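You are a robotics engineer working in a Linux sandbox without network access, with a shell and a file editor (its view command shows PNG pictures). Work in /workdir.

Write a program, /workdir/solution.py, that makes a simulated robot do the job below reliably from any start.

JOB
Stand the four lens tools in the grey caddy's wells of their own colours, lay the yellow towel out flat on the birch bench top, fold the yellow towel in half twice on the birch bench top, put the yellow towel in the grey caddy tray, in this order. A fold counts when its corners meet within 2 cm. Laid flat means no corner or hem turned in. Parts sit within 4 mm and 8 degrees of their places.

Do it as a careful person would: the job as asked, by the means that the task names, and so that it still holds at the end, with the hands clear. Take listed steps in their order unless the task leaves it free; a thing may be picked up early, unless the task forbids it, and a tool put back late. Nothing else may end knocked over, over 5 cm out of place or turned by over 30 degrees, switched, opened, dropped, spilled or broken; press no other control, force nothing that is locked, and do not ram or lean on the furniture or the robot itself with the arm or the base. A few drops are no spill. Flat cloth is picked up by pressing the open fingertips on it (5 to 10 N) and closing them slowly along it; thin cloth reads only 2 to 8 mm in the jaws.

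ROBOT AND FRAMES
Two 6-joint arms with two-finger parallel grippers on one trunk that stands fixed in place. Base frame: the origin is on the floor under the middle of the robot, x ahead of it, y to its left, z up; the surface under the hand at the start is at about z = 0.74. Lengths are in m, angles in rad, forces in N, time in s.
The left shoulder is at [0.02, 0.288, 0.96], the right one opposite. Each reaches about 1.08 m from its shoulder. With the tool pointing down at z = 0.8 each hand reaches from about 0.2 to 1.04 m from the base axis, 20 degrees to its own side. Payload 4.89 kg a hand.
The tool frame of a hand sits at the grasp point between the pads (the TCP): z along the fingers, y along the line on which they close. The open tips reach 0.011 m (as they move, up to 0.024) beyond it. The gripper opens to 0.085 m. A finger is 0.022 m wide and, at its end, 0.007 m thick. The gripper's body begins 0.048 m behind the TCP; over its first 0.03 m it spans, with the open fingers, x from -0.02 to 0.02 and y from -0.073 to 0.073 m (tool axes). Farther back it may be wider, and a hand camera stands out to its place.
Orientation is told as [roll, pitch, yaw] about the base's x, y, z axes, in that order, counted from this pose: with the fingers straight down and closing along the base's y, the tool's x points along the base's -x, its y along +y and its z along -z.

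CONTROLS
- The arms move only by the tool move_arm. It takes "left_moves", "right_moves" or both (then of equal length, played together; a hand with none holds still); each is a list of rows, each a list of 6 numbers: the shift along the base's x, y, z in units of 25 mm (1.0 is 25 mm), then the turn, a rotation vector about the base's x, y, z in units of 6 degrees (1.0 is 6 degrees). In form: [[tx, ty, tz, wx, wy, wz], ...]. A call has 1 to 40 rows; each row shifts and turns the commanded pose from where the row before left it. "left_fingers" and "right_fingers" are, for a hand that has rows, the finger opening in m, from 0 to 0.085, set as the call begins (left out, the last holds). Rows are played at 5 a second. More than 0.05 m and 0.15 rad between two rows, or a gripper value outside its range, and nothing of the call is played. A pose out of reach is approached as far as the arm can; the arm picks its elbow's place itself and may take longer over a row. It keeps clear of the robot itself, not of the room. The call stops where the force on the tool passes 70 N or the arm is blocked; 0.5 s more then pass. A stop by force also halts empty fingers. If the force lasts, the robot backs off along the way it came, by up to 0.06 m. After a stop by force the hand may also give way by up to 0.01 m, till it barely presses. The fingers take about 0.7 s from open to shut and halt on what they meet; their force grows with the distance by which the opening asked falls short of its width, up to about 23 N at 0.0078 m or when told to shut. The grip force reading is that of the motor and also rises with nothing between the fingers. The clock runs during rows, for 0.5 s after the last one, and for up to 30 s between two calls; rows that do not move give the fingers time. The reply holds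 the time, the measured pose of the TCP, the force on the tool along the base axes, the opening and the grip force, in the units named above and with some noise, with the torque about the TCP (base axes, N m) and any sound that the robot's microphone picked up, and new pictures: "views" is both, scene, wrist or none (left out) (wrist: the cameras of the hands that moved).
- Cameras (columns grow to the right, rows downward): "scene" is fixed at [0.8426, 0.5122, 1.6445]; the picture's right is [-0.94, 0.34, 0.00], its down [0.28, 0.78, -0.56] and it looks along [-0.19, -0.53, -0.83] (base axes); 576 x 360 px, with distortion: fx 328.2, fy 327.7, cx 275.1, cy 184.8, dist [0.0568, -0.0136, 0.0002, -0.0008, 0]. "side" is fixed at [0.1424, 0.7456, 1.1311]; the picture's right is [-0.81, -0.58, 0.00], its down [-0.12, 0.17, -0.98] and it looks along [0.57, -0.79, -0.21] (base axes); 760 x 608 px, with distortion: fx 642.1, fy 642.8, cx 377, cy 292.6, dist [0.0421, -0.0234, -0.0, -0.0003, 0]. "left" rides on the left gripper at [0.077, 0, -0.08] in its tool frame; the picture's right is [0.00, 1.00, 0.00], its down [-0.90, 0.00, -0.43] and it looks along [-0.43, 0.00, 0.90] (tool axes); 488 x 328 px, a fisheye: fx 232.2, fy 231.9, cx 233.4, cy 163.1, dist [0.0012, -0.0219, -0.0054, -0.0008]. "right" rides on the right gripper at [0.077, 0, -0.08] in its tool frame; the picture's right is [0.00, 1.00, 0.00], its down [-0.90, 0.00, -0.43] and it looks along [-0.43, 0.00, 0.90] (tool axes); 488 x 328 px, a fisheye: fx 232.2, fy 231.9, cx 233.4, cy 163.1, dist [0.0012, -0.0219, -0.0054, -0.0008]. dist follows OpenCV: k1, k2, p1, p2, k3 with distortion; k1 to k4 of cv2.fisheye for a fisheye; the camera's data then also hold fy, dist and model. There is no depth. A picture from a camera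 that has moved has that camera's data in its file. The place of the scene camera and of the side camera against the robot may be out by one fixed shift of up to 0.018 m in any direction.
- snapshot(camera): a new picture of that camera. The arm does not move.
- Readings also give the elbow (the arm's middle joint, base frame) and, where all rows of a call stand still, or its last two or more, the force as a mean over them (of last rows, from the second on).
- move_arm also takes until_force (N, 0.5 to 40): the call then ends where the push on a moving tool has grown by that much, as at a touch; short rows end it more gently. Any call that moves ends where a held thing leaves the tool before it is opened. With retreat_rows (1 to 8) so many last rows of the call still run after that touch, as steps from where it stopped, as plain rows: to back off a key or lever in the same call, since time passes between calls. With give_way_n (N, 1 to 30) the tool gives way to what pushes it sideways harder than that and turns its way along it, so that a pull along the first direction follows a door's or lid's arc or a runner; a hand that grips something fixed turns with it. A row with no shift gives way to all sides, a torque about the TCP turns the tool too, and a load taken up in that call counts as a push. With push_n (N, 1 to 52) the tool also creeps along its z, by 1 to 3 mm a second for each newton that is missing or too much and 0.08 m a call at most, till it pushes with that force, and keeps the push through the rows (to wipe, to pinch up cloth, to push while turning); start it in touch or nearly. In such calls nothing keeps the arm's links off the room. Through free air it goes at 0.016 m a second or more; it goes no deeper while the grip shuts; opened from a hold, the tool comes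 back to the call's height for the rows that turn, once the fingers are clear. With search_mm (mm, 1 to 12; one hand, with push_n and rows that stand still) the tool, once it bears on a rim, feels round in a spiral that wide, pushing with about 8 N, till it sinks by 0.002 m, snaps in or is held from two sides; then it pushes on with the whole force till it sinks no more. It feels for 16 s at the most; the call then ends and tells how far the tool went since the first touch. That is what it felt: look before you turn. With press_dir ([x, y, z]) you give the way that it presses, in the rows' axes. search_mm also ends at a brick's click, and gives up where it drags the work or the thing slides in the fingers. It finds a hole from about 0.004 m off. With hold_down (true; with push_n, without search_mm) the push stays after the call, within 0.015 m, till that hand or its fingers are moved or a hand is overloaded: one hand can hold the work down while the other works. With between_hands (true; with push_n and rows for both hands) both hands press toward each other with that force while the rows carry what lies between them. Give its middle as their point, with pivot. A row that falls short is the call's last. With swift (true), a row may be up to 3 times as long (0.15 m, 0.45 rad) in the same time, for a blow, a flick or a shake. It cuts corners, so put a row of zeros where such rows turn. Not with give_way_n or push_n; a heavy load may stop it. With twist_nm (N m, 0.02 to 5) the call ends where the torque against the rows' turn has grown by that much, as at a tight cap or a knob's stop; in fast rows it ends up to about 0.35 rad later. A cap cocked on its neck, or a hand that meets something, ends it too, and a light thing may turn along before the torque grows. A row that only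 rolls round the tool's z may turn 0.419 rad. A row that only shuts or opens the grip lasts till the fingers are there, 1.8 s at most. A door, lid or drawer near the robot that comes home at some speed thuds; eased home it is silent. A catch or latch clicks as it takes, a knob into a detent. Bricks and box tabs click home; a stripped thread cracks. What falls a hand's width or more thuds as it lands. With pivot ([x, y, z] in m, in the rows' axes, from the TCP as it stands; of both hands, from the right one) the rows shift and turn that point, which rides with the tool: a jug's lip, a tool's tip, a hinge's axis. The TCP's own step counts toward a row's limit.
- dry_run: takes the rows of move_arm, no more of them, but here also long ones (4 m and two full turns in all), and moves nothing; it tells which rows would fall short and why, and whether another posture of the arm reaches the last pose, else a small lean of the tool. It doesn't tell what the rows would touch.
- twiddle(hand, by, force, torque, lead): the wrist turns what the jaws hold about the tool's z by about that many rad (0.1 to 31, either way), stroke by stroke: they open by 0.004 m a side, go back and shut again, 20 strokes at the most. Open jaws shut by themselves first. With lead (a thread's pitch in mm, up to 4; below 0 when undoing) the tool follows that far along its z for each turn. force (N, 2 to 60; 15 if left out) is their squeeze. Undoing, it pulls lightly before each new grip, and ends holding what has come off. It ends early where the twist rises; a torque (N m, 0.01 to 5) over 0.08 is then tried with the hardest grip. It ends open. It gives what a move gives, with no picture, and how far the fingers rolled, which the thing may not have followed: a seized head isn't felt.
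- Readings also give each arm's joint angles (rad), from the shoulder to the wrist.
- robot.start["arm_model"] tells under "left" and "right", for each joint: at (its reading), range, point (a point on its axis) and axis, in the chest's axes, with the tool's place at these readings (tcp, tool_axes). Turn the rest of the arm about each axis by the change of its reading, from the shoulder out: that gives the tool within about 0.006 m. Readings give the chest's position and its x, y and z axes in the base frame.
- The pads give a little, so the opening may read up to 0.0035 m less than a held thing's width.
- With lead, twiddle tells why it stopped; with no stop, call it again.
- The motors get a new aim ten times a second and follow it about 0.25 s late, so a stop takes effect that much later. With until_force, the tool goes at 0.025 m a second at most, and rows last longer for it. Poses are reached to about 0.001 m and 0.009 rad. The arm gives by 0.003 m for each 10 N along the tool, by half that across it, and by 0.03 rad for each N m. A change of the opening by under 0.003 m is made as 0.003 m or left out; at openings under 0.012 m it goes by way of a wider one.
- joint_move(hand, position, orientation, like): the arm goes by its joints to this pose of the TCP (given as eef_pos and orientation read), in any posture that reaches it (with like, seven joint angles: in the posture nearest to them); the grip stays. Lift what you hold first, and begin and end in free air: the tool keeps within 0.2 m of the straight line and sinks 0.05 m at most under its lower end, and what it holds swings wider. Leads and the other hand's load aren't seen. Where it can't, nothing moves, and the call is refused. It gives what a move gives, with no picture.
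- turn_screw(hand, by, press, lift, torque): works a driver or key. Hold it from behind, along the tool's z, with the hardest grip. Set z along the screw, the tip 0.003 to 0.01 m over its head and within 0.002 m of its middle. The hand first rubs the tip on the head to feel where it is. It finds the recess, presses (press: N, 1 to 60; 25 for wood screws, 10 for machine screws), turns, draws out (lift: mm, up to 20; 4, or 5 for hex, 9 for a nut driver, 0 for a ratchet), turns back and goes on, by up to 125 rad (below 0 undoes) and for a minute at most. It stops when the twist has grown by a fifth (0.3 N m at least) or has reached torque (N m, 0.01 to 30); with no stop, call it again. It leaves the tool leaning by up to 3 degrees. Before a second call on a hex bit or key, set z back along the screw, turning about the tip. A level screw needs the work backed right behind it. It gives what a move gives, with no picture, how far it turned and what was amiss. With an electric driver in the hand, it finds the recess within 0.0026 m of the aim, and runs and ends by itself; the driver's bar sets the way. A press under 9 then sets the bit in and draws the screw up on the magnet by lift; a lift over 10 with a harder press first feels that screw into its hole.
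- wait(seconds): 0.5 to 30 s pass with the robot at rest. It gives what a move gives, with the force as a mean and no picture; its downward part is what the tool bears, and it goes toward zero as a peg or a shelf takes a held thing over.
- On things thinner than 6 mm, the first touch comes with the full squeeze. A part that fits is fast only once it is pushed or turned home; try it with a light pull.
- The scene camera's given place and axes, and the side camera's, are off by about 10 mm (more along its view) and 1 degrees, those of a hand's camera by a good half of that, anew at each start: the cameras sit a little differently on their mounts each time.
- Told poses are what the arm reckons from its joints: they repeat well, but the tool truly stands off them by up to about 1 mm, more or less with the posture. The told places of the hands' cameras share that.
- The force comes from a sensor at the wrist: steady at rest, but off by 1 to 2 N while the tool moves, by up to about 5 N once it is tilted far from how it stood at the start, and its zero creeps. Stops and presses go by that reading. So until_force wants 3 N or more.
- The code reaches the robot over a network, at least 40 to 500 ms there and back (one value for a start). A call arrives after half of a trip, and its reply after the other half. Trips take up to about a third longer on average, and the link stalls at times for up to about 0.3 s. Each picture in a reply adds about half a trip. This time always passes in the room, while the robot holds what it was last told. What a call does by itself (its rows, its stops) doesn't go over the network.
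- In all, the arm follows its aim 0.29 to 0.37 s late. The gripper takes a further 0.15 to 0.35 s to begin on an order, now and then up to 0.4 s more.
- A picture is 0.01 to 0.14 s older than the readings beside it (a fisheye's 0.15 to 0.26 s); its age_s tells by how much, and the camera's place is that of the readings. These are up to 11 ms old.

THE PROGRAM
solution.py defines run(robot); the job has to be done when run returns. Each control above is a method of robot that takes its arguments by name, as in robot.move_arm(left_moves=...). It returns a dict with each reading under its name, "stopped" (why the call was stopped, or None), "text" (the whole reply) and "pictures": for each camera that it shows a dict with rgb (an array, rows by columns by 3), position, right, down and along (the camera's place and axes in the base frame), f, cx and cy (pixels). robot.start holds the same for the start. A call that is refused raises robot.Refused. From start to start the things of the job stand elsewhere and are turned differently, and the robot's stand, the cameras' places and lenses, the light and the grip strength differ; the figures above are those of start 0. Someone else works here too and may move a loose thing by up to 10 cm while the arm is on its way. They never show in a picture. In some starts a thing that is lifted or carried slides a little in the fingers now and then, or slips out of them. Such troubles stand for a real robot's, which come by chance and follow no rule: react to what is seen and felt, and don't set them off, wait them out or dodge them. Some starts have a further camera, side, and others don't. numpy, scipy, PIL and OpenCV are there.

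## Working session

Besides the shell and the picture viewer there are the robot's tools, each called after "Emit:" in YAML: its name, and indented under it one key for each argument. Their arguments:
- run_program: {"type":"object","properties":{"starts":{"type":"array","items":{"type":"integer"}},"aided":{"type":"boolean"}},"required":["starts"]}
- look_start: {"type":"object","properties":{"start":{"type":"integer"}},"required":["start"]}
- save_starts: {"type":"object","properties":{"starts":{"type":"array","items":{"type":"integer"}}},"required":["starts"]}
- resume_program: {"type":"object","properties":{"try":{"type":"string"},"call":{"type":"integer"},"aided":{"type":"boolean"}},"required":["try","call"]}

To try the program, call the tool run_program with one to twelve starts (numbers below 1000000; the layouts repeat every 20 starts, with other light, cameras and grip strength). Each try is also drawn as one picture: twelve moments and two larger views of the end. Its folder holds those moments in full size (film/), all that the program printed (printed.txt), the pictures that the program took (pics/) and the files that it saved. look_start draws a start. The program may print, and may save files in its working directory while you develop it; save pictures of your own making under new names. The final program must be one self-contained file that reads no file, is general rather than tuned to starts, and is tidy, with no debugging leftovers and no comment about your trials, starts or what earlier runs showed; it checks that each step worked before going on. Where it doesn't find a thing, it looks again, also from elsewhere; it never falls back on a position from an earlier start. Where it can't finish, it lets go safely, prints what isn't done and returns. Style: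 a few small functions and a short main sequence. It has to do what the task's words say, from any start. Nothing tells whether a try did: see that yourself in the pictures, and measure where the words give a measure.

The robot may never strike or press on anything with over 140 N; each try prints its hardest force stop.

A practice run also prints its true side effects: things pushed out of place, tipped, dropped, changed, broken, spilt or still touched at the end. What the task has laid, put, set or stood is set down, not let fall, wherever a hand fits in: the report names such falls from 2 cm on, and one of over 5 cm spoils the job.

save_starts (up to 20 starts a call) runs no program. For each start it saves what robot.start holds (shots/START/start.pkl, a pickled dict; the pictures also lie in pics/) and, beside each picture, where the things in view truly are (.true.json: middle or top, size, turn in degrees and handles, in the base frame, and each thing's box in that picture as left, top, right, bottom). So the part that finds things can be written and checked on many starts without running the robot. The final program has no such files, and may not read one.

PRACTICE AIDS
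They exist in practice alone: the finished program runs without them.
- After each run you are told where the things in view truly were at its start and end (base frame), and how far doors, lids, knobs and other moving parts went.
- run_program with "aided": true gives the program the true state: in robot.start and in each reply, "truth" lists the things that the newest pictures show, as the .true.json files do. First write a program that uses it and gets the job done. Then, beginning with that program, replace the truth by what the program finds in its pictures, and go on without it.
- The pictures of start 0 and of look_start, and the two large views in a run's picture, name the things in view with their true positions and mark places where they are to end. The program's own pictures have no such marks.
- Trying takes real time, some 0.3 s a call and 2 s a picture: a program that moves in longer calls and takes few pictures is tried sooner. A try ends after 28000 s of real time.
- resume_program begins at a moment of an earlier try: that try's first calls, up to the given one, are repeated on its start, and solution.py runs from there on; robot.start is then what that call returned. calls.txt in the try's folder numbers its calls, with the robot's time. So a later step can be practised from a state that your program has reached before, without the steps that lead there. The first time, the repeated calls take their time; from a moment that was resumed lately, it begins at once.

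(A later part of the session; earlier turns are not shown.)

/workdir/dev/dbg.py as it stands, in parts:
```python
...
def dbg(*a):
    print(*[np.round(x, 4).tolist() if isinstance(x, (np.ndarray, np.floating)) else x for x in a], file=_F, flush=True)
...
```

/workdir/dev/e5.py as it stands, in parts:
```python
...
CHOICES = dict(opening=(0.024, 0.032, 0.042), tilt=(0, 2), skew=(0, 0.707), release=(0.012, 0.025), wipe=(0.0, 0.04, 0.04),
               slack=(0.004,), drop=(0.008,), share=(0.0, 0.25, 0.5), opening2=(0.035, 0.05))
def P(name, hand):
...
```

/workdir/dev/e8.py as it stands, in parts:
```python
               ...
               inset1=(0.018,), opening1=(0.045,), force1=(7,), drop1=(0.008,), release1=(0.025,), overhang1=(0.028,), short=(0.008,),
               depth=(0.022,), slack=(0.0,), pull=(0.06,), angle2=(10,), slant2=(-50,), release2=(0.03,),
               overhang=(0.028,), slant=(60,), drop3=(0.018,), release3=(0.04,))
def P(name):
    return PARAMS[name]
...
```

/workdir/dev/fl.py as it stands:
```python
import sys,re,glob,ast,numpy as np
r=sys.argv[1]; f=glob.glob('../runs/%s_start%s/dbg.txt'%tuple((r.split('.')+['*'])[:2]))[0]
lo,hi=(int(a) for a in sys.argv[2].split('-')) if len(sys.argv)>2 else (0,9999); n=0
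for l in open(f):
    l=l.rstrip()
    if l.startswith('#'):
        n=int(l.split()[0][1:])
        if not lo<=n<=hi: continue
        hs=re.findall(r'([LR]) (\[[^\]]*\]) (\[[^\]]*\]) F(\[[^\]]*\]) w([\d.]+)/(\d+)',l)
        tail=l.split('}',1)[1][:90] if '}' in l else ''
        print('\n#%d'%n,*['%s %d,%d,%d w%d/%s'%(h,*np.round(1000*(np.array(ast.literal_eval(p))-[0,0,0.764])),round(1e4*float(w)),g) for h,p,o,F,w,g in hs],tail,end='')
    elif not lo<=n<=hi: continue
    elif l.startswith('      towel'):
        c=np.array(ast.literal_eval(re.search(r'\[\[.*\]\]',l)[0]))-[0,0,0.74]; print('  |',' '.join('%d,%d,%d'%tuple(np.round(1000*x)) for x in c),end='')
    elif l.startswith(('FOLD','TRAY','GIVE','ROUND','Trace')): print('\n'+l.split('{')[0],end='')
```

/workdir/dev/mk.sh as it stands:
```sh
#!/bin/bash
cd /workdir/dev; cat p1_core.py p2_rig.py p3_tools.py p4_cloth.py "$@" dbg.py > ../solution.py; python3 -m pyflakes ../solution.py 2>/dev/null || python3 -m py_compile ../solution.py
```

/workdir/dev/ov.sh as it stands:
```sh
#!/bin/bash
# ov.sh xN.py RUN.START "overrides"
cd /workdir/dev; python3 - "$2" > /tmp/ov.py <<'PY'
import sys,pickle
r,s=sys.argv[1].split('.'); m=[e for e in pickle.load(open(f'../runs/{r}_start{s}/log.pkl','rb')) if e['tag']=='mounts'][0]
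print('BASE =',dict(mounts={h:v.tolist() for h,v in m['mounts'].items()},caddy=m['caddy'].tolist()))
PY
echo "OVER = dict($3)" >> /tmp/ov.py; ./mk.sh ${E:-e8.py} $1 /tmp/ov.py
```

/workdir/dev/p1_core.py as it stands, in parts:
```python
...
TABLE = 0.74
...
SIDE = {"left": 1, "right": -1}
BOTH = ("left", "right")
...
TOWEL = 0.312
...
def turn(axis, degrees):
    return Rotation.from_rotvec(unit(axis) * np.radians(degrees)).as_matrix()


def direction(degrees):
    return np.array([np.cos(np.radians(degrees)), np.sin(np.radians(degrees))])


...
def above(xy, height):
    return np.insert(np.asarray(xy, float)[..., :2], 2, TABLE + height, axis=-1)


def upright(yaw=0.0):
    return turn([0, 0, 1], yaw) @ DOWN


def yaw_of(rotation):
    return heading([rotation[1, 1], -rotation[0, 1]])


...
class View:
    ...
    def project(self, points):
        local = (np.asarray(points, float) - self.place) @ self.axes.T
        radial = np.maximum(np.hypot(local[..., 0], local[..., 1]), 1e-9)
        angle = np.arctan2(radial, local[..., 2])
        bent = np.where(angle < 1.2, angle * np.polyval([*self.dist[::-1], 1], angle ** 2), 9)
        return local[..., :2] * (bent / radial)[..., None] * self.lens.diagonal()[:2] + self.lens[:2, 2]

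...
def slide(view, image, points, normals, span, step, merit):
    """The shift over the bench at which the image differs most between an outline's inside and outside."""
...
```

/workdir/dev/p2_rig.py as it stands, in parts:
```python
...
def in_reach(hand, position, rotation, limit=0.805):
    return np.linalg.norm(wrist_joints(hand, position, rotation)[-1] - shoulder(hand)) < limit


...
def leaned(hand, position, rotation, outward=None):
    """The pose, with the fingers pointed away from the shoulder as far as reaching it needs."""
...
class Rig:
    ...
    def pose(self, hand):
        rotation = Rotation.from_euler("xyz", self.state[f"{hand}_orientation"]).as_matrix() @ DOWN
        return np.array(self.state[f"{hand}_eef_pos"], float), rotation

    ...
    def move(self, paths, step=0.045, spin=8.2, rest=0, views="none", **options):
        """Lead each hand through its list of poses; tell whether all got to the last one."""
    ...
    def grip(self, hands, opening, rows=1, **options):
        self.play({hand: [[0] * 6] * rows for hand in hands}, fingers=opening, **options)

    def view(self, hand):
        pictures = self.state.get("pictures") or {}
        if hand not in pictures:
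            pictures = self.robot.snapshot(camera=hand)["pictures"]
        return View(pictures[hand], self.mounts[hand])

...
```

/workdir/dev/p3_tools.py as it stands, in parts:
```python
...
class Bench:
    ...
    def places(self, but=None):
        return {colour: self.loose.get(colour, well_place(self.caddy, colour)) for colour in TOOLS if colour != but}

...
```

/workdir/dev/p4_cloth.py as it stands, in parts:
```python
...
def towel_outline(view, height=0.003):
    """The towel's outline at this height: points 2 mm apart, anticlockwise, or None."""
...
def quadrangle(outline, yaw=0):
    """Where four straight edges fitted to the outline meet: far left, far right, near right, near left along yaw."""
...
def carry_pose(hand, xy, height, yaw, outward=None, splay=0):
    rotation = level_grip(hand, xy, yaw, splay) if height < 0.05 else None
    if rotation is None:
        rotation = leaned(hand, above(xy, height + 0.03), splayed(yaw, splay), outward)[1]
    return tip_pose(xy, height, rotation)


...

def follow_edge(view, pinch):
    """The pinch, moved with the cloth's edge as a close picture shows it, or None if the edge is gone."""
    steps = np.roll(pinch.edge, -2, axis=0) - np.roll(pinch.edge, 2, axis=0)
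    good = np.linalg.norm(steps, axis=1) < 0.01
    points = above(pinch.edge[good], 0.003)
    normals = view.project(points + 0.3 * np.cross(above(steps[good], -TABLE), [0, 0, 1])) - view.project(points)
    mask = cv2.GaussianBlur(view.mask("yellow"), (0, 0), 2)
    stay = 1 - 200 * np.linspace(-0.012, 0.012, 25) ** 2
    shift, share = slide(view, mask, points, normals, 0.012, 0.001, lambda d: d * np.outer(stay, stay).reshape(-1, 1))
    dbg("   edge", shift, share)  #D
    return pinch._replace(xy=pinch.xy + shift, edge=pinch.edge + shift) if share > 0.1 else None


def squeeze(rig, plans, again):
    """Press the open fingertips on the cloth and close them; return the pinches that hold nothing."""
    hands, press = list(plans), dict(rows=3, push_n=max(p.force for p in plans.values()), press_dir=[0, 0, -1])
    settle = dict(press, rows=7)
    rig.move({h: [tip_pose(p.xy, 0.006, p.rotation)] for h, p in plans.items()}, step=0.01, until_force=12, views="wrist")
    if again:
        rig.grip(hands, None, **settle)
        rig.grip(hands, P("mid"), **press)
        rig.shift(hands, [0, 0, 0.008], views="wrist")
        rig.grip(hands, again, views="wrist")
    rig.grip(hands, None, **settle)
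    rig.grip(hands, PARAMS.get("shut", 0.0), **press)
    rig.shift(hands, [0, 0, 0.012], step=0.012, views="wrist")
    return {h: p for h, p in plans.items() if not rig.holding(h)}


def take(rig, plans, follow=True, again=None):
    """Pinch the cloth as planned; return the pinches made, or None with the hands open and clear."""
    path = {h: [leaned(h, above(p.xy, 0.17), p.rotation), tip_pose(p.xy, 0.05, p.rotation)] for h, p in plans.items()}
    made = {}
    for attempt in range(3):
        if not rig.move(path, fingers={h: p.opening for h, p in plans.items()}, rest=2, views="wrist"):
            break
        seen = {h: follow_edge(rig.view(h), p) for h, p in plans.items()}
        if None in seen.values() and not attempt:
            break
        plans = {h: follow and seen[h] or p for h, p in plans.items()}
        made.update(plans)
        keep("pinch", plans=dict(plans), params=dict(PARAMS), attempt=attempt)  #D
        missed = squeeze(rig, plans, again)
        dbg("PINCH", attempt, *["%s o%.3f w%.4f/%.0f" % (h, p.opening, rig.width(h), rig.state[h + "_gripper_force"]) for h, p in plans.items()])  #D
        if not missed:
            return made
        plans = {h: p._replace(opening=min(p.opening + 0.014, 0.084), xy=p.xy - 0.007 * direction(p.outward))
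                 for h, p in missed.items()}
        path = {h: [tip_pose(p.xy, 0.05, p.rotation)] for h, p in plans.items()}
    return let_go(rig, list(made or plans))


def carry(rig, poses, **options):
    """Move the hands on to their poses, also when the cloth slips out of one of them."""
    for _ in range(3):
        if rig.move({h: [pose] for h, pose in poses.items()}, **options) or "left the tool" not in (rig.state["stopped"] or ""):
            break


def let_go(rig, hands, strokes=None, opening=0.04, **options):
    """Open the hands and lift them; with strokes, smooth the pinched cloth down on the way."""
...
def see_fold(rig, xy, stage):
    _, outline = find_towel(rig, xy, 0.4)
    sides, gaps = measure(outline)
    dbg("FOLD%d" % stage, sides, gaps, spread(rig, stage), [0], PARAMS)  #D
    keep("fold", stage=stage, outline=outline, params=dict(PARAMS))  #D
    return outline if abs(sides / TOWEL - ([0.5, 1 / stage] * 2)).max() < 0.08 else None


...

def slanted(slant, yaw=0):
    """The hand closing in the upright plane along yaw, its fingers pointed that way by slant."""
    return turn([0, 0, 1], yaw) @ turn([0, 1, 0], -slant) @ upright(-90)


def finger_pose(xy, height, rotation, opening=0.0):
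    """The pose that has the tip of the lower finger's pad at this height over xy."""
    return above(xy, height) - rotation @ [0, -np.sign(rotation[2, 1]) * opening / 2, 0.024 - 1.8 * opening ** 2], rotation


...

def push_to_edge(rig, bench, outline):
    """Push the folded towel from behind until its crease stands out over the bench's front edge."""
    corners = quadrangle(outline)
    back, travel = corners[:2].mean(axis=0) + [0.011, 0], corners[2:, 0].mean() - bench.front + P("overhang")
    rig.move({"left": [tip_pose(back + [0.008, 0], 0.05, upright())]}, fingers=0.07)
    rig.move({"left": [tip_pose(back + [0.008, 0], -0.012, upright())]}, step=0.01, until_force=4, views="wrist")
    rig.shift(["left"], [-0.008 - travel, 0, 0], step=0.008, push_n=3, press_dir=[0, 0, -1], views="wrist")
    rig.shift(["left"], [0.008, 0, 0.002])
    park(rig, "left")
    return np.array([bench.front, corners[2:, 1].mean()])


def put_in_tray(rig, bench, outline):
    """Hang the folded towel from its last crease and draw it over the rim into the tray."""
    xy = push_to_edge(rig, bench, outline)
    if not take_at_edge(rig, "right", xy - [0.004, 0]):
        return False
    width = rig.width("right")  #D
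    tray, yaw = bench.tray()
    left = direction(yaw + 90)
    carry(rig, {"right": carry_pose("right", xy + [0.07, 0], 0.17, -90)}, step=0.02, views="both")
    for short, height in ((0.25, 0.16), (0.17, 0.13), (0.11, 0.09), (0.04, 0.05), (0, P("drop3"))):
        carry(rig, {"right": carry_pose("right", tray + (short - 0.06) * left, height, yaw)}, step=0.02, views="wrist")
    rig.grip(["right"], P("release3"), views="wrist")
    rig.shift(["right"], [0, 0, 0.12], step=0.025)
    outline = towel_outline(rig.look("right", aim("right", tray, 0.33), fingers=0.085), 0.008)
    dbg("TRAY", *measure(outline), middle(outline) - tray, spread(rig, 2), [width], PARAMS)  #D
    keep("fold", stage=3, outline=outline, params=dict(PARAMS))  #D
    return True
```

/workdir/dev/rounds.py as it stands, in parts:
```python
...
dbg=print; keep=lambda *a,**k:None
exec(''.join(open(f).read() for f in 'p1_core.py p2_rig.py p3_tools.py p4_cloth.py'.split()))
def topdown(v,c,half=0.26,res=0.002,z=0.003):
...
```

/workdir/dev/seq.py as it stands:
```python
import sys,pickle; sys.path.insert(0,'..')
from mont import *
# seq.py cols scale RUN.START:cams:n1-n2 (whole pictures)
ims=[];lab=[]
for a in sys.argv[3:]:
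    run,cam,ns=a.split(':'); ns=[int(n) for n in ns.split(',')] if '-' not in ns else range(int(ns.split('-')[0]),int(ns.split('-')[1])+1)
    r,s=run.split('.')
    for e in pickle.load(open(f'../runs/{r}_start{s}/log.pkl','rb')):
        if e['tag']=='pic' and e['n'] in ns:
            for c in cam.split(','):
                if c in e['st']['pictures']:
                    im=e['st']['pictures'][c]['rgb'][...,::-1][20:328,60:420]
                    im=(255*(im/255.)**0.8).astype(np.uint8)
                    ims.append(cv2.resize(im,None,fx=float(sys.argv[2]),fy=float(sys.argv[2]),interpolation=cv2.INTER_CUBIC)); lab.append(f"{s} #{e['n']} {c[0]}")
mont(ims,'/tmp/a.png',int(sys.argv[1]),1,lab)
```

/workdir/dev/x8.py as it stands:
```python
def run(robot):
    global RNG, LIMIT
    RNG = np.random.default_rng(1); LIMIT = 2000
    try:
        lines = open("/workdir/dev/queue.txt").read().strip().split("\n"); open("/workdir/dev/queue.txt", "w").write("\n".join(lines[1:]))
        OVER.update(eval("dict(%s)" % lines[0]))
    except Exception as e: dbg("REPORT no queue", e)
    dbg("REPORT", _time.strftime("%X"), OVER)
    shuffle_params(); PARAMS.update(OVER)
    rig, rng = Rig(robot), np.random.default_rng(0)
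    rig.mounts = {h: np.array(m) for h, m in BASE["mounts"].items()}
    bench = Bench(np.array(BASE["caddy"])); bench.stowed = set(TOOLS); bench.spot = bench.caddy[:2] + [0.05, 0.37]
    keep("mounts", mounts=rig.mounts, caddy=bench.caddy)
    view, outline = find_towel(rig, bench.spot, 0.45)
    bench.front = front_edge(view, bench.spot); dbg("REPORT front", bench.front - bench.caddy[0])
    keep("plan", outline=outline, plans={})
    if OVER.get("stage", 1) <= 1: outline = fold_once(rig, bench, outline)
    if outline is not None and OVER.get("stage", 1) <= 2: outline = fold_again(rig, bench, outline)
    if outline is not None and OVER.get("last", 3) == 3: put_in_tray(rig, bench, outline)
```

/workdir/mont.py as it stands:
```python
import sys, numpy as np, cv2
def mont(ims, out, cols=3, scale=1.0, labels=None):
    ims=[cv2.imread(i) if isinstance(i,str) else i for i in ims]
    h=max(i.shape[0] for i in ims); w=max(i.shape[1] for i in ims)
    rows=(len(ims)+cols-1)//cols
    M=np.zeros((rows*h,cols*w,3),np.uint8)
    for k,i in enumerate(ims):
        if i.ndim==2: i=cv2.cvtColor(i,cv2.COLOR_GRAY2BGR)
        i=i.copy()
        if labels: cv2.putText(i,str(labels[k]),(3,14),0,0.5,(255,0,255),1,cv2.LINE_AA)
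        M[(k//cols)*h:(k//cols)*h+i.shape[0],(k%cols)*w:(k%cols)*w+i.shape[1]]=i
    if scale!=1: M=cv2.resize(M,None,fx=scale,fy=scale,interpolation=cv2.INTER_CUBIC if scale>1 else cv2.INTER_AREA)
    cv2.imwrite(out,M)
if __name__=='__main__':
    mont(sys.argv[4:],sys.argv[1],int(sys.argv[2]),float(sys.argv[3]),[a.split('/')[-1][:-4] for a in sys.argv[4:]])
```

View /tmp/a.png

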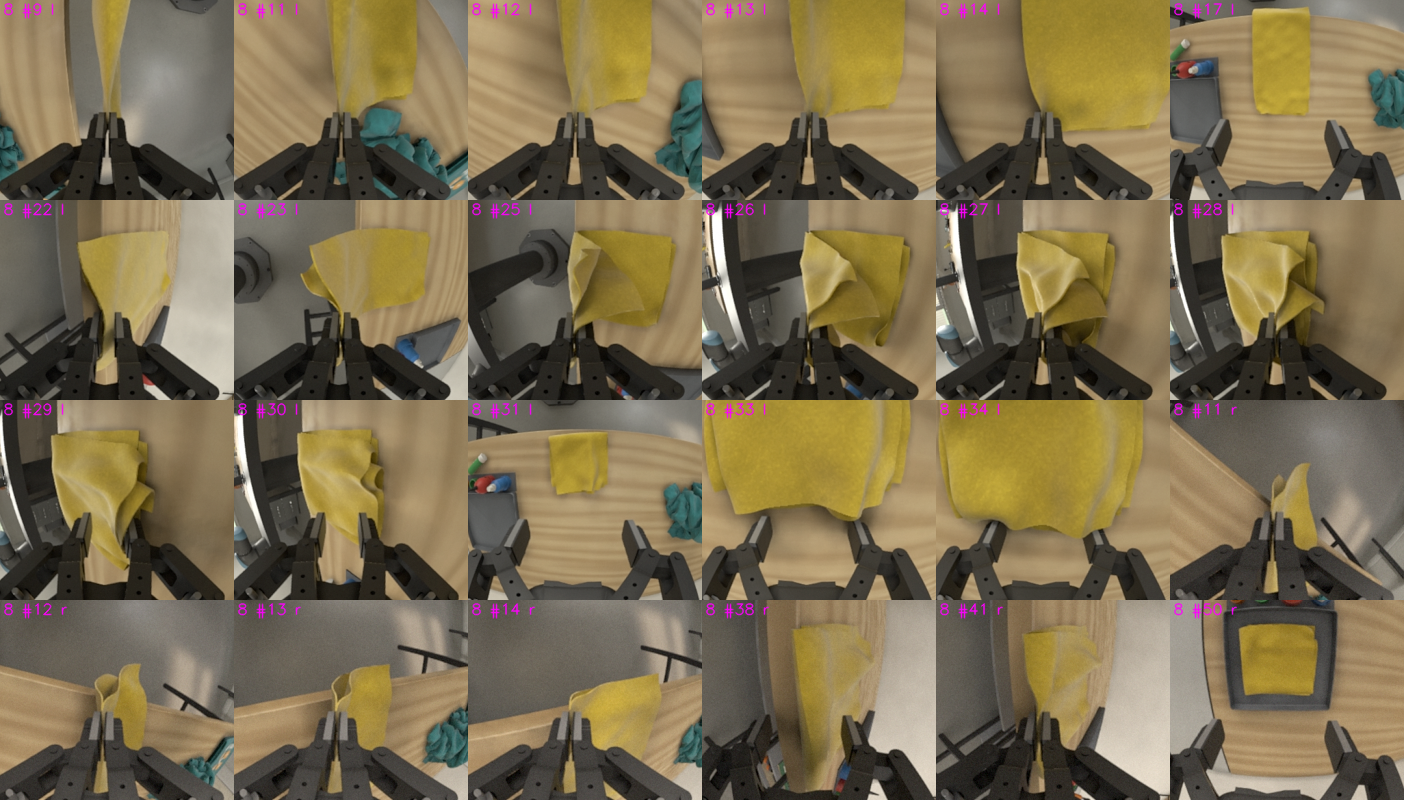

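```bash
cd /workdir/dev
python3 - <<'EOF'
s=open('p4_cloth.py').read()
a=s.index('def slanted(slant'); b=s.index('def push_to_edge')
s=s[:a]+'''def finger_pose(hand, xy, height, slant, opening=0.0):
    """The pose with the fingers pointed ahead by slant, one over the other, and the lower one's tip over xy."""
    rotation = turn([0, 1, 0], -slant) @ splayed(-90 * SIDE[hand], 16)
    return above(xy, height) - rotation @ [0, -SIDE[hand] * opening / 2, 0.024 - 1.8 * opening ** 2], rotation


def take_at_edge(rig, places):
    """Bring the lower fingers up under cloth that stands out over the bench's edge, and close on its faces."""
    def path(opening, *stations):
        return {h: [finger_pose(h, xy - [short, 0], height, P("slant"), opening) for short, height in stations] for h, xy in places.items()}

    rig.move(path(0.06, (0.06, 0.1), (0.06, -0.03)), fingers=0.06, views="wrist")
    rig.move(path(0.06, (0, -0.03)), step=0.01, until_force=5, views="both")
    for opening, height in ((0.04, -0.013), (0.02, -0.003), (0.0, 0.006)):
        rig.move(path(opening, (0, height)), fingers=opening, rest=2, views="wrist")
    return all(map(rig.holding, places))


def fold_again(rig, bench, outline):
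    """Take the doubled towel's near corners by their faces, draw it toward the edge and lay them on its far ones."""
    corners, inset = quadrangle(outline), {h: np.array([0, SIDE[h] * P("inset2")]) for h in BOTH}
    grips = {h: np.array([bench.front - 0.003, corners[i, 1]]) - inset[h] for h, i in zip(BOTH, (3, 2))}
    radii = {h: far[0] - grips[h][0] - TOWEL / 2 for h, far in zip(BOTH, corners)}
    if not take_at_edge(rig, grips):
        return let_go(rig, BOTH)
    rig.move({h: [finger_pose(h, xy - [0.03, 0], 0.04, 45), finger_pose(h, xy - [P("pull"), 0], 0.13, 15)] for h, xy in grips.items()},
             step=0.015, rest=2, views="wrist")
    outline = towel_outline(rig.view("left"), 0.004)
    far = dict(zip(BOTH, quadrangle(outline[outline[:, 0] > outline[:, 0].max() - 0.09])))
    dbg("REPORT far", far, radii, grips)  #D
    for angle in (95, 70, 45, 25, P("angle2")):
        poses = {}
        for hand in BOTH:
            x, height = radii[hand] * direction(angle)
            ways = [finger_pose(hand, far[hand] - inset[hand] + [x - TOWEL / 2 - P("slack"), 0], height, slant) for slant in range(max(angle - 90, P("slant2")), 15, 5)]
            poses[hand] = next((way for way in ways if in_reach(hand, *way, 0.795)), ways[-1])
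        carry(rig, poses, step=0.015, views="wrist")
    rig.grip(BOTH, P("release2"), views="wrist")
    rig.move({h: [(p + [0.01, 0, 0.03], r), leaned(h, p + [0.01, 0, 0.08], upright(yaw_of(r)))] for h in BOTH for p, r in [rig.pose(h)]}, step=0.015, views="wrist")
    return see_fold(rig, (far["left"] + far["right"]) / 2 - [0.08, 0], 2)


'''+s[b:]
s=s.replace('take_at_edge(rig, "right", xy - [0.004, 0])','take_at_edge(rig, {"right": xy - [0.004, 0]})')
s=s.replace('carry_pose("right", xy + [0.07, 0], 0.17, -90)','carry_pose("right", xy + [0.07, 0], 0.17, 90)')
open('p4_cloth.py','w').write(s)
s=open('e8.py').read()
s=s.replace('depth=(0.022,), slack=(0.0,)','inset2=(0.022,), slack=(0.003,)')
open('e8.py','w').write(s)
EOF
grep -n 'def put_in_tray' -A18 p4_cloth.py; python3 - <<'EOF'
import sys; sys.argv=['x']
exec(open('/workdir/dev/p1_core.py').read()); exec(open('/workdir/dev/p2_rig.py').read())
def splayed(yaw, splay): return turn([*direction(yaw + 90), 0], -splay) @ upright(yaw)
for h in BOTH:
    r=turn([0, 1, 0], -60) @ splayed(-90 * SIDE[h], 16); print(h, r.round(2).T)
EOF
```

```text
490:def put_in_tray(rig, bench, outline):
491-    """Hang the folded towel from its last crease and draw it over the rim into the tray."""
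492-    xy = push_to_edge(rig, bench, outline)
493-    if not take_at_edge(rig, {"right": xy - [0.004, 0]}):
494-        return False
495-    width = rig.width("right")  #D
496-    tray, yaw = bench.tray()
497-    left = direction(yaw + 90)
498-    carry(rig, {"right": carry_pose("right", xy + [0.07, 0], 0.17, 90)}, step=0.02, views="both")
499-    for short, height in ((0.25, 0.16), (0.17, 0.13), (0.11, 0.09), (0.04, 0.05), (0, P("drop3"))):
500-        carry(rig, {"right": carry_pose("right", tray + (short - 0.06) * left, height, yaw)}, step=0.02, views="wrist")
501-    rig.grip(["right"], P("release3"), views="wrist")
502-    rig.shift(["right"], [0, 0, 0.12], step=0.025)
503-    outline = towel_outline(rig.look("right", aim("right", tray, 0.33), fingers=0.085), 0.008)
504-    dbg("TRAY", *measure(outline), middle(outline) - tray, spread(rig, 2), [width], PARAMS)  #D
505-    keep("fold", stage=3, outline=outline, params=dict(PARAMS))  #D
506-    return True
left [[ 0.24  0.96 -0.14]
 [ 0.5   0.    0.87]
 [ 0.83 -0.28 -0.48]]
right [[ 0.24 -0.96 -0.14]
 [-0.5   0.   -0.87]
 [ 0.83  0.28 -0.48]]
```

```bash
cd /workdir/dev
sed -i 's/carry_pose("right", xy + \[0.07, 0\], 0.17, 90)/carry_pose("right", xy + [0.07, 0], 0.17, 90, splay=16)/; s/carry_pose("right", tray + (short - 0.06) \* left, height, yaw)/carry_pose("right", tray + (short - 0.06) * left, height, yaw, splay=16)/' p4_cloth.py
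./mk.sh e8.py; for b in "0.9525 0.30" "0.7525 0.30" "0.8025 0.15" "0.9025 0.15"; do python3 mock.py $b 1 2>&1 | tail -5; done; ./ov.sh x8.py 021.8 "stage=2"
```

```text
NEAR 151
done
NEAR 151
done
NEAR 151
done
NEAR 151
done
```

Emit:
resume_program:
  try: "037_start8"
  call: 152
  aided: true

```text
start 8: the program ran to its end; ended at 500 s after 35 calls; force stops 0; side effects: none; picture: runs/038_start8/film.png
truly, at the start (base frame, m): blue spray bottle middle [0.616, -0.183, 0.787], turned 16.0 degrees; red blower middle [0.58, 0.147, 0.796], turned 15.0 degrees; green swab tube middle [0.636, -0.287, 0.78], turned -158.0 degrees; orange brush middle [0.598, -0.082, 0.781], turned -56.0 degrees; yellow towel middle [0.769, 0.212, 0.759], its own corners [[0.795, 0.225, 0.745], [0.88, 0.221, 0.757], [0.708, 0.121, 0.741], [0.648, 0.191, 0.741]], 26% lying open; birch bench top top [0.902, 0.35, 0.74], turned -90.0 degrees; grey caddy tray top [0.845, -0.15, 0.744], turned -90.0 degrees; grey caddy middle [0.817, -0.15, 0.753], turned -90.0 degrees; teal t-shirt middle [0.792, 0.563, 0.784], its own corners (two of the hem, then the upper outer ends) [[0.698, 0.555, 0.743], [0.802, 0.581, 0.742], [0.711, 0.434, 0.752], [0.723, 0.622, 0.741]], the middle of its top edge [0.902, 0.531, 0.745], 12% lying open
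truly, at the end (base frame, m): blue spray bottle middle [0.704, -0.067, 0.791], turned 16.0 degrees; red blower middle [0.705, -0.127, 0.8], turned -30.0 degrees; green swab tube middle [0.642, -0.171, 0.753], turned -147.0 degrees; orange brush middle [0.704, -0.237, 0.785], turned -63.0 degrees; yellow towel middle [0.83, -0.121, 0.756], its own corners [[0.895, -0.087, 0.756], [0.777, 0.004, 0.773], [0.8, 0.019, 0.742], [0.905, -0.092, 0.753]], 30% lying open; birch bench top top [0.902, 0.35, 0.74], turned -90.0 degrees; grey caddy tray top [0.845, -0.15, 0.744], turned -90.0 degrees; grey caddy middle [0.817, -0.15, 0.753], turned -90.0 degrees; teal t-shirt middle [0.792, 0.563, 0.784], its own corners (two of the hem, then the upper outer ends) [[0.698, 0.555, 0.743], [0.802, 0.581, 0.742], [0.711, 0.434, 0.752], [0.723, 0.622, 0.741]], the middle of its top edge [0.902, 0.531, 0.745], 12% lying open
```

```bash
cd /workdir/dev; python3 fl.py 038; echo; grep REPORT ../runs/038_start8/dbg.txt | cut -c1-350; python3 seq.py 6 0.65 038.8:left,right:3,6,7,9,11,12,13,14 038.8:left:15,17,18 038.8:right:22,25,34
```

```text
#1 L 790,218,334 w853/0 R 603,-249,256 w853/0   | 849,220,5 841,230,2 531,227,-9 538,216,-11
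#2 L 750,151,332 w853/0 R 545,-251,256 w853/0 
#3 L 496,213,-20 w605/0 R 496,87,-19 w605/0 
#4 L 556,213,-20 w605/0 R 556,87,-19 w605/0 
#5 L 548,214,-10 w405/0 R 548,86,-10 w405/0   | 849,220,5 841,230,2 532,225,5 540,213,-1
#6 L 542,214,-7 w205/0 R 541,86,-7 w205/0   | 849,220,5 841,230,2 531,224,24 541,212,9
#7 L 535,214,-7 w32/35 R 535,85,-6 w24/35   | 845,224,4 836,233,2 528,225,22 540,209,13
#8 L 490,214,129 w32/35 R 490,85,128 w24/34   | 716,234,4 707,242,2 488,225,160 490,209,147
#9 L 538,228,137 w32/35 R 561,98,133 w24/34   | 720,232,4 711,241,1 538,237,167 538,222,155
#10 L 606,228,127 w32/35 R 628,96,123 w24/35   | 720,232,4 711,241,1 608,236,156 603,223,147
#11 L 666,229,91 w32/35 R 684,96,90 w24/35   | 720,232,4 711,241,1 669,237,117 662,224,112
#12 L 695,229,50 w32/35 R 709,95,53 w24/35   | 720,232,4 711,241,1 698,237,76 691,224,71
#13 L 706,229,15 w32/35 R 717,94,19 w24/35   | 719,232,5 712,240,3 708,237,41 702,224,37
#14 L 706,228,15 w300/0 R 716,97,20 w297/0   | 719,232,4 712,241,2 721,236,34 715,222,40
#15 L 715,237,94 w300/0 R 730,85,98 w297/0   | 720,232,2 712,241,2 743,236,1 733,226,6
#16 L 698,161,283 w853/0 R 492,-249,255 w853/0 
FOLD2 [0.1578, 0.1695, 0.1624, 0.1646] [0.004, 0.0003, 0.0042, 0.0025] ('TRUE', [12, 15, 15, 23, 26, 31], 0.762) [0] 
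#17 L 762,162,50 w699/0 
#18 L 761,163,-8 w699/0  stopped in row 7 (left hand): the force on the tool changed by as much as was asked; the 
#19 L 708,163,-8 w705/1   | 683,232,5 678,241,4 703,235,1 694,227,9
#20 L 716,163,-7 w699/0 
#21 L 500,479,246 w699/0 
#22 R 495,160,-19 w599/0   | 686,232,2 679,241,1 711,236,1 699,227,5
#23 R 555,160,-20 w599/0 
#24 R 548,159,-9 w400/0 
#25 R 540,159,-7 w200/0 
#26 R 534,159,-7 w100/32   | 684,232,2 678,241,2 709,236,1 694,227,7
#27 R 630,159,173 w100/32   | 619,216,36 602,213,1 656,222,1 674,211,37
#28 R 837,39,163 w27/6   | 879,64,28 736,115,13 764,131,1 880,35,25
#29 R 839,-40,132 w27/6   | 884,4,3 757,100,17 779,114,1 890,-14,1
#30 R 838,-100,92 w27/5   | 889,0,9 759,91,19 778,108,1 898,-9,7
#31 R 839,-171,52 w27/5   | 900,-61,14 784,36,12 803,53,1 910,-67,14
#32 R 839,-210,20 w27/6   | 894,-87,14 777,3,31 799,19,1 905,-92,13
#33 R 839,-210,20 w400/0   | 895,-87,15 777,4,33 800,19,2 905,-92,13
#34 R 839,-210,140 w400/0 
#35 R 864,-151,218 w853/0   | 895,-87,16 777,4,33 800,19,2 905,-92,13
TRAY [0.2501, 0.1501, 0.2635, 0.1264] [0.0239, 0.0408, 0.0204, 0.0364] [-0.0179, 0.0357] ('TRUE', [12, 41, 143, 150, 153, 161], 0.791) [0.01] 
REPORT 17:57:01 {'stage': 2}
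REPORT front -0.1445
REPORT far {'left': array([0.71043852, 0.24543575]), 'right': array([0.7349304 , 0.07842484])} {'left': np.float64(0.13874854515955007), 'right': np.float64(0.13376681331080645)} {'left': array([0.5556964 , 0.20773046]), 'right': array([0.5556964 , 0.09184285])}
```

View /tmp/a.png

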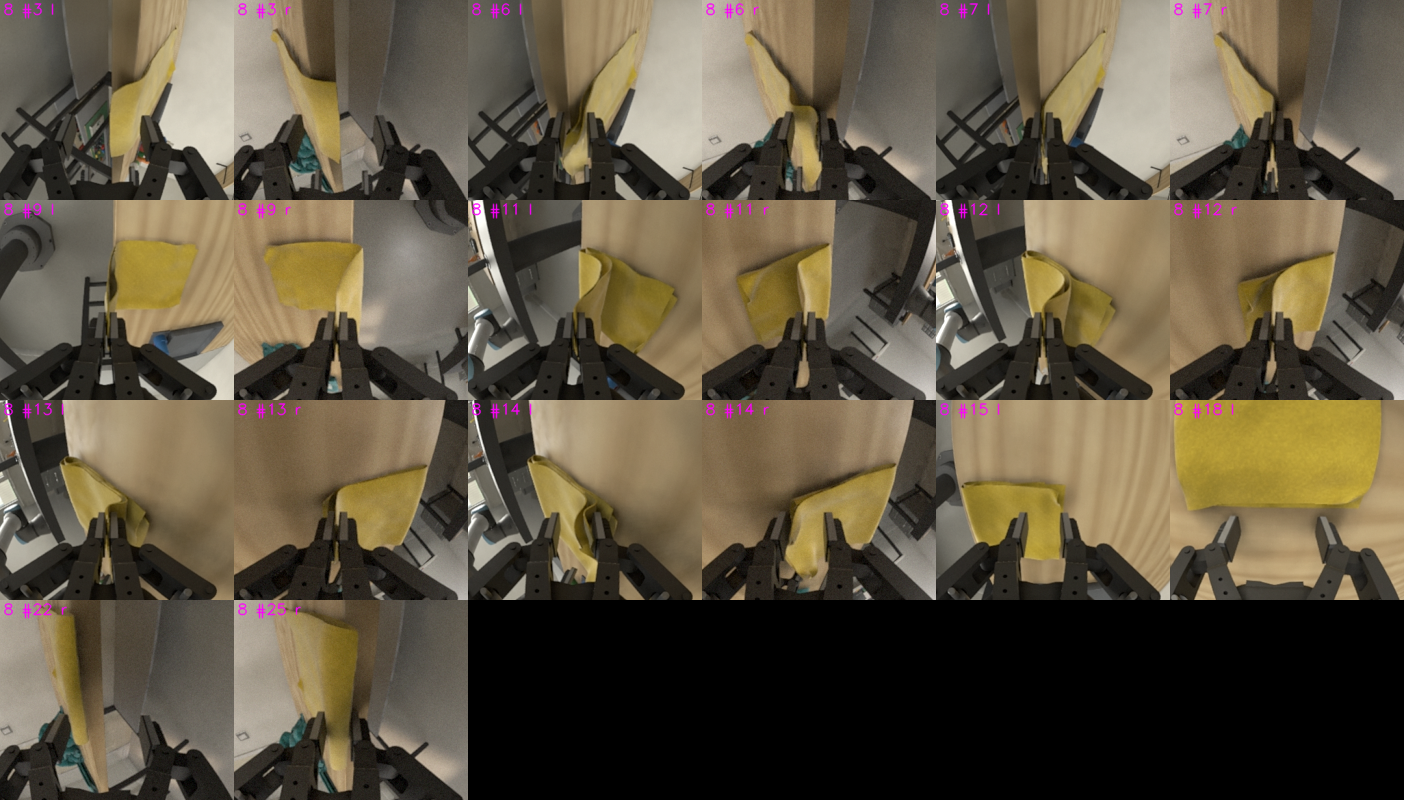

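```bash
cd /workdir/dev
python3 - <<'EOF'
s=open('p4_cloth.py').read()
a=s.index('def follow_edge'); b=s.index('def squeeze')
s=s[:a]+'''def edge_shift(view, edge, span=0.012):
    """How far a stretch of the towel's outline has moved, or None if it is not seen."""
    steps = np.roll(edge, -2, axis=0) - np.roll(edge, 2, axis=0)
    good = np.linalg.norm(steps, axis=1) < 0.01
    points = above(edge[good], 0.003)
    normals = view.project(points + 0.3 * np.cross(above(steps[good], -TABLE), [0, 0, 1])) - view.project(points)
    mask = cv2.GaussianBlur(view.mask("yellow"), (0, 0), 2)
    stay = 1 - 0.03 * np.linspace(-1, 1, 25) ** 2
    shift, share = slide(view, mask, points, normals, span, span / 12, lambda d: d * np.outer(stay, stay).reshape(-1, 1))
    dbg("   edge", shift, share)  #D
    return shift if share > 0.1 else None


'''+s[b:]
s=s.replace('''        seen = {h: follow_edge(rig.view(h), p) for h, p in plans.items()}
        if None in seen.values() and not attempt:
            break
        plans = {h: follow and seen[h] or p for h, p in plans.items()}
''','''        shifts = {h: shift for h, p in plans.items() if (shift := edge_shift(rig.view(h), p.edge)) is not None}
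        if len(shifts) < len(plans) and not attempt:
            break
        plans = {h: p._replace(xy=p.xy + shifts.get(h, 0), edge=p.edge + shifts.get(h, 0)) if follow else p for h, p in plans.items()}
''')
a=s.index('    rig.move(path(0.06, (0.06, 0.1)'); b=s.index('def push_to_edge')
s=s[:a]+'''    rig.move(path(0.07, (0.07, 0.1), (0.07, -0.04)), fingers=0.07, views="wrist")
    rig.move(path(0.07, (0, -0.04)), step=0.01, until_force=5, views="both")
    for opening, height in ((0.045, -0.017), (0.022, -0.004), (0.0, 0.006)):
        rig.move(path(opening, (0, height)), fingers=opening, rest=2 if opening else 4, views="wrist")
    return all(map(rig.holding, places))


def fold_again(rig, bench, outline):
    """Take the doubled towel's near corners by their faces, draw it toward the edge and lay them on its far ones."""
    corners, inset = quadrangle(outline), {h: np.array([0, SIDE[h] * P("inset2")]) for h in BOTH}
    grips = {h: np.array([bench.front - 0.003, corners[i, 1]]) - inset[h] for h, i in zip(BOTH, (3, 2))}
    free = corners[:2, 0].mean() - grips["left"][0] - TOWEL / 2 - P("slack")
    if not take_at_edge(rig, grips):
        return let_go(rig, BOTH)
    rig.move({h: [finger_pose(h, xy - [0.03, 0], 0.04, 45), finger_pose(h, xy - [P("pull"), 0], 0.13, 15)] for h, xy in grips.items()},
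             step=0.015, rest=2, views="wrist")
    edge, slid = outline[np.linalg.norm(outline - corners[0], axis=1) < 0.08], np.array([-0.125, 0])
    for span in (0.036, 0.008):
        shift = edge_shift(rig.view("left"), edge + slid, span)
        slid += 0 if shift is None else shift
    hinges = {h: far + slid - inset[h] - [TOWEL / 2 + P("slack"), 0] for h, far in zip(BOTH, corners)}
    dbg("REPORT far", corners[:2] + slid, slid, free, grips)  #D
    for ahead, height, liked in ((0, 0.93, 0), (0.35, 0.72, -10), (0.65, 0.45, -25), (0.85, 0.26, -40), (P("ahead"), 0.16, -45)):
        poses = {}
        for hand in BOTH:
            ways = [finger_pose(hand, hinges[hand] + [ahead * free, 0], height * free, slant) for slant in range(liked, 15, 5)]
            poses[hand] = next((way for way in ways if in_reach(hand, *way, 0.785)), ways[-1])
        carry(rig, poses, step=0.015, views="wrist")
    rig.grip(BOTH, P("release2"), views="wrist")
    rig.move({h: [(p - 0.04 * r[:, 2], r)] for h, (p, r) in poses.items()}, step=0.012, views="wrist")
    return see_fold(rig, corners[:2].mean(axis=0) + slid - [0.08, 0], 2)


'''+s[b:]
open('p4_cloth.py','w').write(s)
s=open('e8.py').read()
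s=s.replace('pull=(0.06,), angle2=(10,), slant2=(-50,)','pull=(0.055,), ahead=(0.95,)').replace('overhang=(0.028,)','overhang=(0.042,)').replace('slack=(0.003,)','slack=(0.004,)')
open('e8.py','w').write(s)
EOF
./mk.sh e8.py; for b in "0.9525 0.30" "0.7525 0.30" "0.8025 0.15" "0.9025 0.15"; do python3 mock.py $b 1 2>&1 | tail -5; done; ./ov.sh x8.py 021.8 "stage=2"
```

```text
done
done
done
done
```

Emit:
resume_program:
  try: "037_start8"
  call: 152
  aided: true

```text
start 8: the program ran to its end; ended at 499 s after 35 calls; force stops 0; side effects: none; picture: runs/039_start8/film.png
truly, at the start (base frame, m): blue spray bottle middle [0.616, -0.183, 0.787], turned 16.0 degrees; red blower middle [0.58, 0.147, 0.796], turned 15.0 degrees; green swab tube middle [0.636, -0.287, 0.78], turned -158.0 degrees; orange brush middle [0.598, -0.082, 0.781], turned -56.0 degrees; yellow towel middle [0.769, 0.212, 0.759], its own corners [[0.795, 0.225, 0.745], [0.88, 0.221, 0.757], [0.708, 0.121, 0.741], [0.648, 0.191, 0.741]], 26% lying open; birch bench top top [0.902, 0.35, 0.74], turned -90.0 degrees; grey caddy tray top [0.845, -0.15, 0.744], turned -90.0 degrees; grey caddy middle [0.817, -0.15, 0.753], turned -90.0 degrees; teal t-shirt middle [0.792, 0.563, 0.784], its own corners (two of the hem, then the upper outer ends) [[0.698, 0.555, 0.743], [0.802, 0.581, 0.742], [0.711, 0.434, 0.752], [0.723, 0.622, 0.741]], the middle of its top edge [0.902, 0.531, 0.745], 12% lying open
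truly, at the end (base frame, m): blue spray bottle middle [0.704, -0.067, 0.791], turned 16.0 degrees; red blower middle [0.705, -0.127, 0.8], turned -30.0 degrees; green swab tube middle [0.642, -0.171, 0.753], turned -147.0 degrees; orange brush middle [0.704, -0.237, 0.785], turned -63.0 degrees; yellow towel middle [0.837, -0.184, 0.75], its own corners [[0.89, -0.095, 0.753], [0.901, -0.1, 0.758], [0.905, -0.102, 0.759], [0.905, -0.131, 0.754]], 26% lying open; birch bench top top [0.902, 0.35, 0.74], turned -90.0 degrees; grey caddy tray top [0.845, -0.15, 0.744], turned -90.0 degrees; grey caddy middle [0.817, -0.15, 0.753], turned -90.0 degrees; teal t-shirt middle [0.792, 0.563, 0.784], its own corners (two of the hem, then the upper outer ends) [[0.698, 0.555, 0.743], [0.802, 0.581, 0.742], [0.711, 0.434, 0.752], [0.723, 0.622, 0.741]], the middle of its top edge [0.902, 0.531, 0.745], 12% lying open
```

```bash
cd /workdir/dev; python3 fl.py 039; echo; grep -E 'REPORT|edge' ../runs/039_start8/dbg.txt | cut -c1-350; python3 seq.py 6 0.65 039.8:left:9,10,11,12,13,14,15,16,19 039.8:right:13,15,22,24,26,27,28,31,35
```

```text
#1 L 790,218,334 w853/0 R 603,-250,256 w853/0   | 849,220,5 841,230,2 531,227,-9 538,216,-11
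#2 L 750,151,332 w853/0 R 545,-250,256 w853/0 
#3 L 492,212,-15 w705/0 R 491,89,-26 w705/0  left hand out of reach, approached as far as the arm can: row 19 (row 19: joint 4 at its 
#4 L 561,212,-26 w705/0 R 562,88,-26 w705/0 
#5 L 551,213,-12 w451/0 R 550,87,-12 w451/0   | 849,220,5 841,230,2 533,227,0 541,216,-5
#6 L 542,214,-7 w224/0 R 542,86,-7 w224/0   | 849,220,5 841,230,2 530,225,15 541,214,9
#7 L 536,214,-7 w35/10 R 536,86,-6 w35/4   | 845,223,4 836,233,1 527,226,23 540,208,14
#8 L 495,215,128 w35/10 R 494,85,127 w32/3   | 719,234,5 710,244,1 493,227,161 495,209,147
#9 L 564,228,121 w35/10 R 559,100,122 w32/4   | 724,232,4 716,242,1 565,240,154 563,223,141
#10 L 614,228,94 w35/9 R 608,100,94 w32/3   | 725,232,4 716,242,1 616,240,127 612,222,114
#11 L 660,228,56 w32/10 R 654,100,56 w24/35   | 725,232,4 716,242,1 664,241,88 657,223,77
#12 L 691,228,28 w32/10 R 682,100,30 w24/35   | 725,232,4 717,242,1 697,240,58 688,222,49
#13 L 706,228,14 w32/10 R 694,100,17 w24/35   | 726,231,5 720,240,2 712,240,43 703,222,36
#14 L 706,228,14 w305/0 R 694,101,17 w305/0   | 726,232,5 720,241,2 720,238,32 705,226,29
#15 L 733,239,40 w305/0 R 715,88,50 w305/0   | 726,233,1 720,242,1 727,243,2 712,231,12
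#16 L 697,164,282 w853/0 R 492,-249,256 w853/0 
FOLD2 [0.1601, 0.1598, 0.1615, 0.1595] [0.0026, 0.0054, 0.0024, 0.0023] ('TRUE', [7, 10, 11, 17, 18, 22], 0.765) [0] 
#17 L 747,165,50 w699/0 
#18 L 746,165,-8 w699/0  stopped in row 7 (left hand): the force on the tool changed by as much as was asked; the 
#19 L 687,165,-8 w705/0   | 677,233,2 671,242,1 675,243,3 658,232,11
#20 L 695,164,-7 w699/0 
#21 L 500,480,246 w699/0 
#22 R 490,162,-26 w699/0   | 677,233,2 671,242,1 676,243,3 658,232,11
#23 R 560,162,-26 w699/0 
#24 R 550,162,-12 w451/0   | 677,233,2 671,242,1 676,243,3 658,232,12
#25 R 542,160,-8 w219/0 
#26 R 535,160,-5 w73/35   | 667,233,1 661,241,1 665,242,3 649,232,11
#27 R 630,160,172 w67/34   | 615,212,53 621,224,58 624,229,57 651,229,77
#28 R 837,40,162 w59/35   | 891,37,42 898,45,48 905,41,46 907,22,68
#29 R 838,-41,132 w59/35   | 892,-27,13 903,-23,24 908,-27,26 908,-58,38
#30 R 839,-101,92 w59/35   | 900,-21,20 905,-48,5 911,-61,5 906,-95,5
#31 R 838,-170,53 w59/34   | 889,-60,6 904,-71,11 909,-74,12 907,-104,13
#32 R 838,-210,20 w65/35   | 886,-91,11 900,-100,18 905,-102,20 905,-131,14
#33 R 839,-210,20 w405/0   | 886,-90,11 901,-100,18 905,-102,20 905,-131,14
#34 R 839,-210,140 w405/0 
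#35 R 864,-151,217 w853/0   | 890,-95,13 901,-100,18 905,-102,19 905,-131,14
TRAY [0.1665, 0.1587, 0.1553, 0.157] [0.01, 0.001, 0.0031, 0.0013] [-0.0073, -0.0329] ('TRUE', [5, 13, 18, 29, 32, 39], 0.768) [0.0073] 
REPORT 18:12:39 {'stage': 2}
REPORT front -0.144
   edge [-0.003, 0.012] 0.3768793927934978
   edge [0.0013, -0.0013] 0.397754439419677
REPORT far [[0.7243, 0.2435], [0.7184, 0.0847]] [-0.1267, 0.0107] 0.1318 {'left': array([0.5561964 , 0.20770656]), 'right': array([0.5561964 , 0.09221723])}
```

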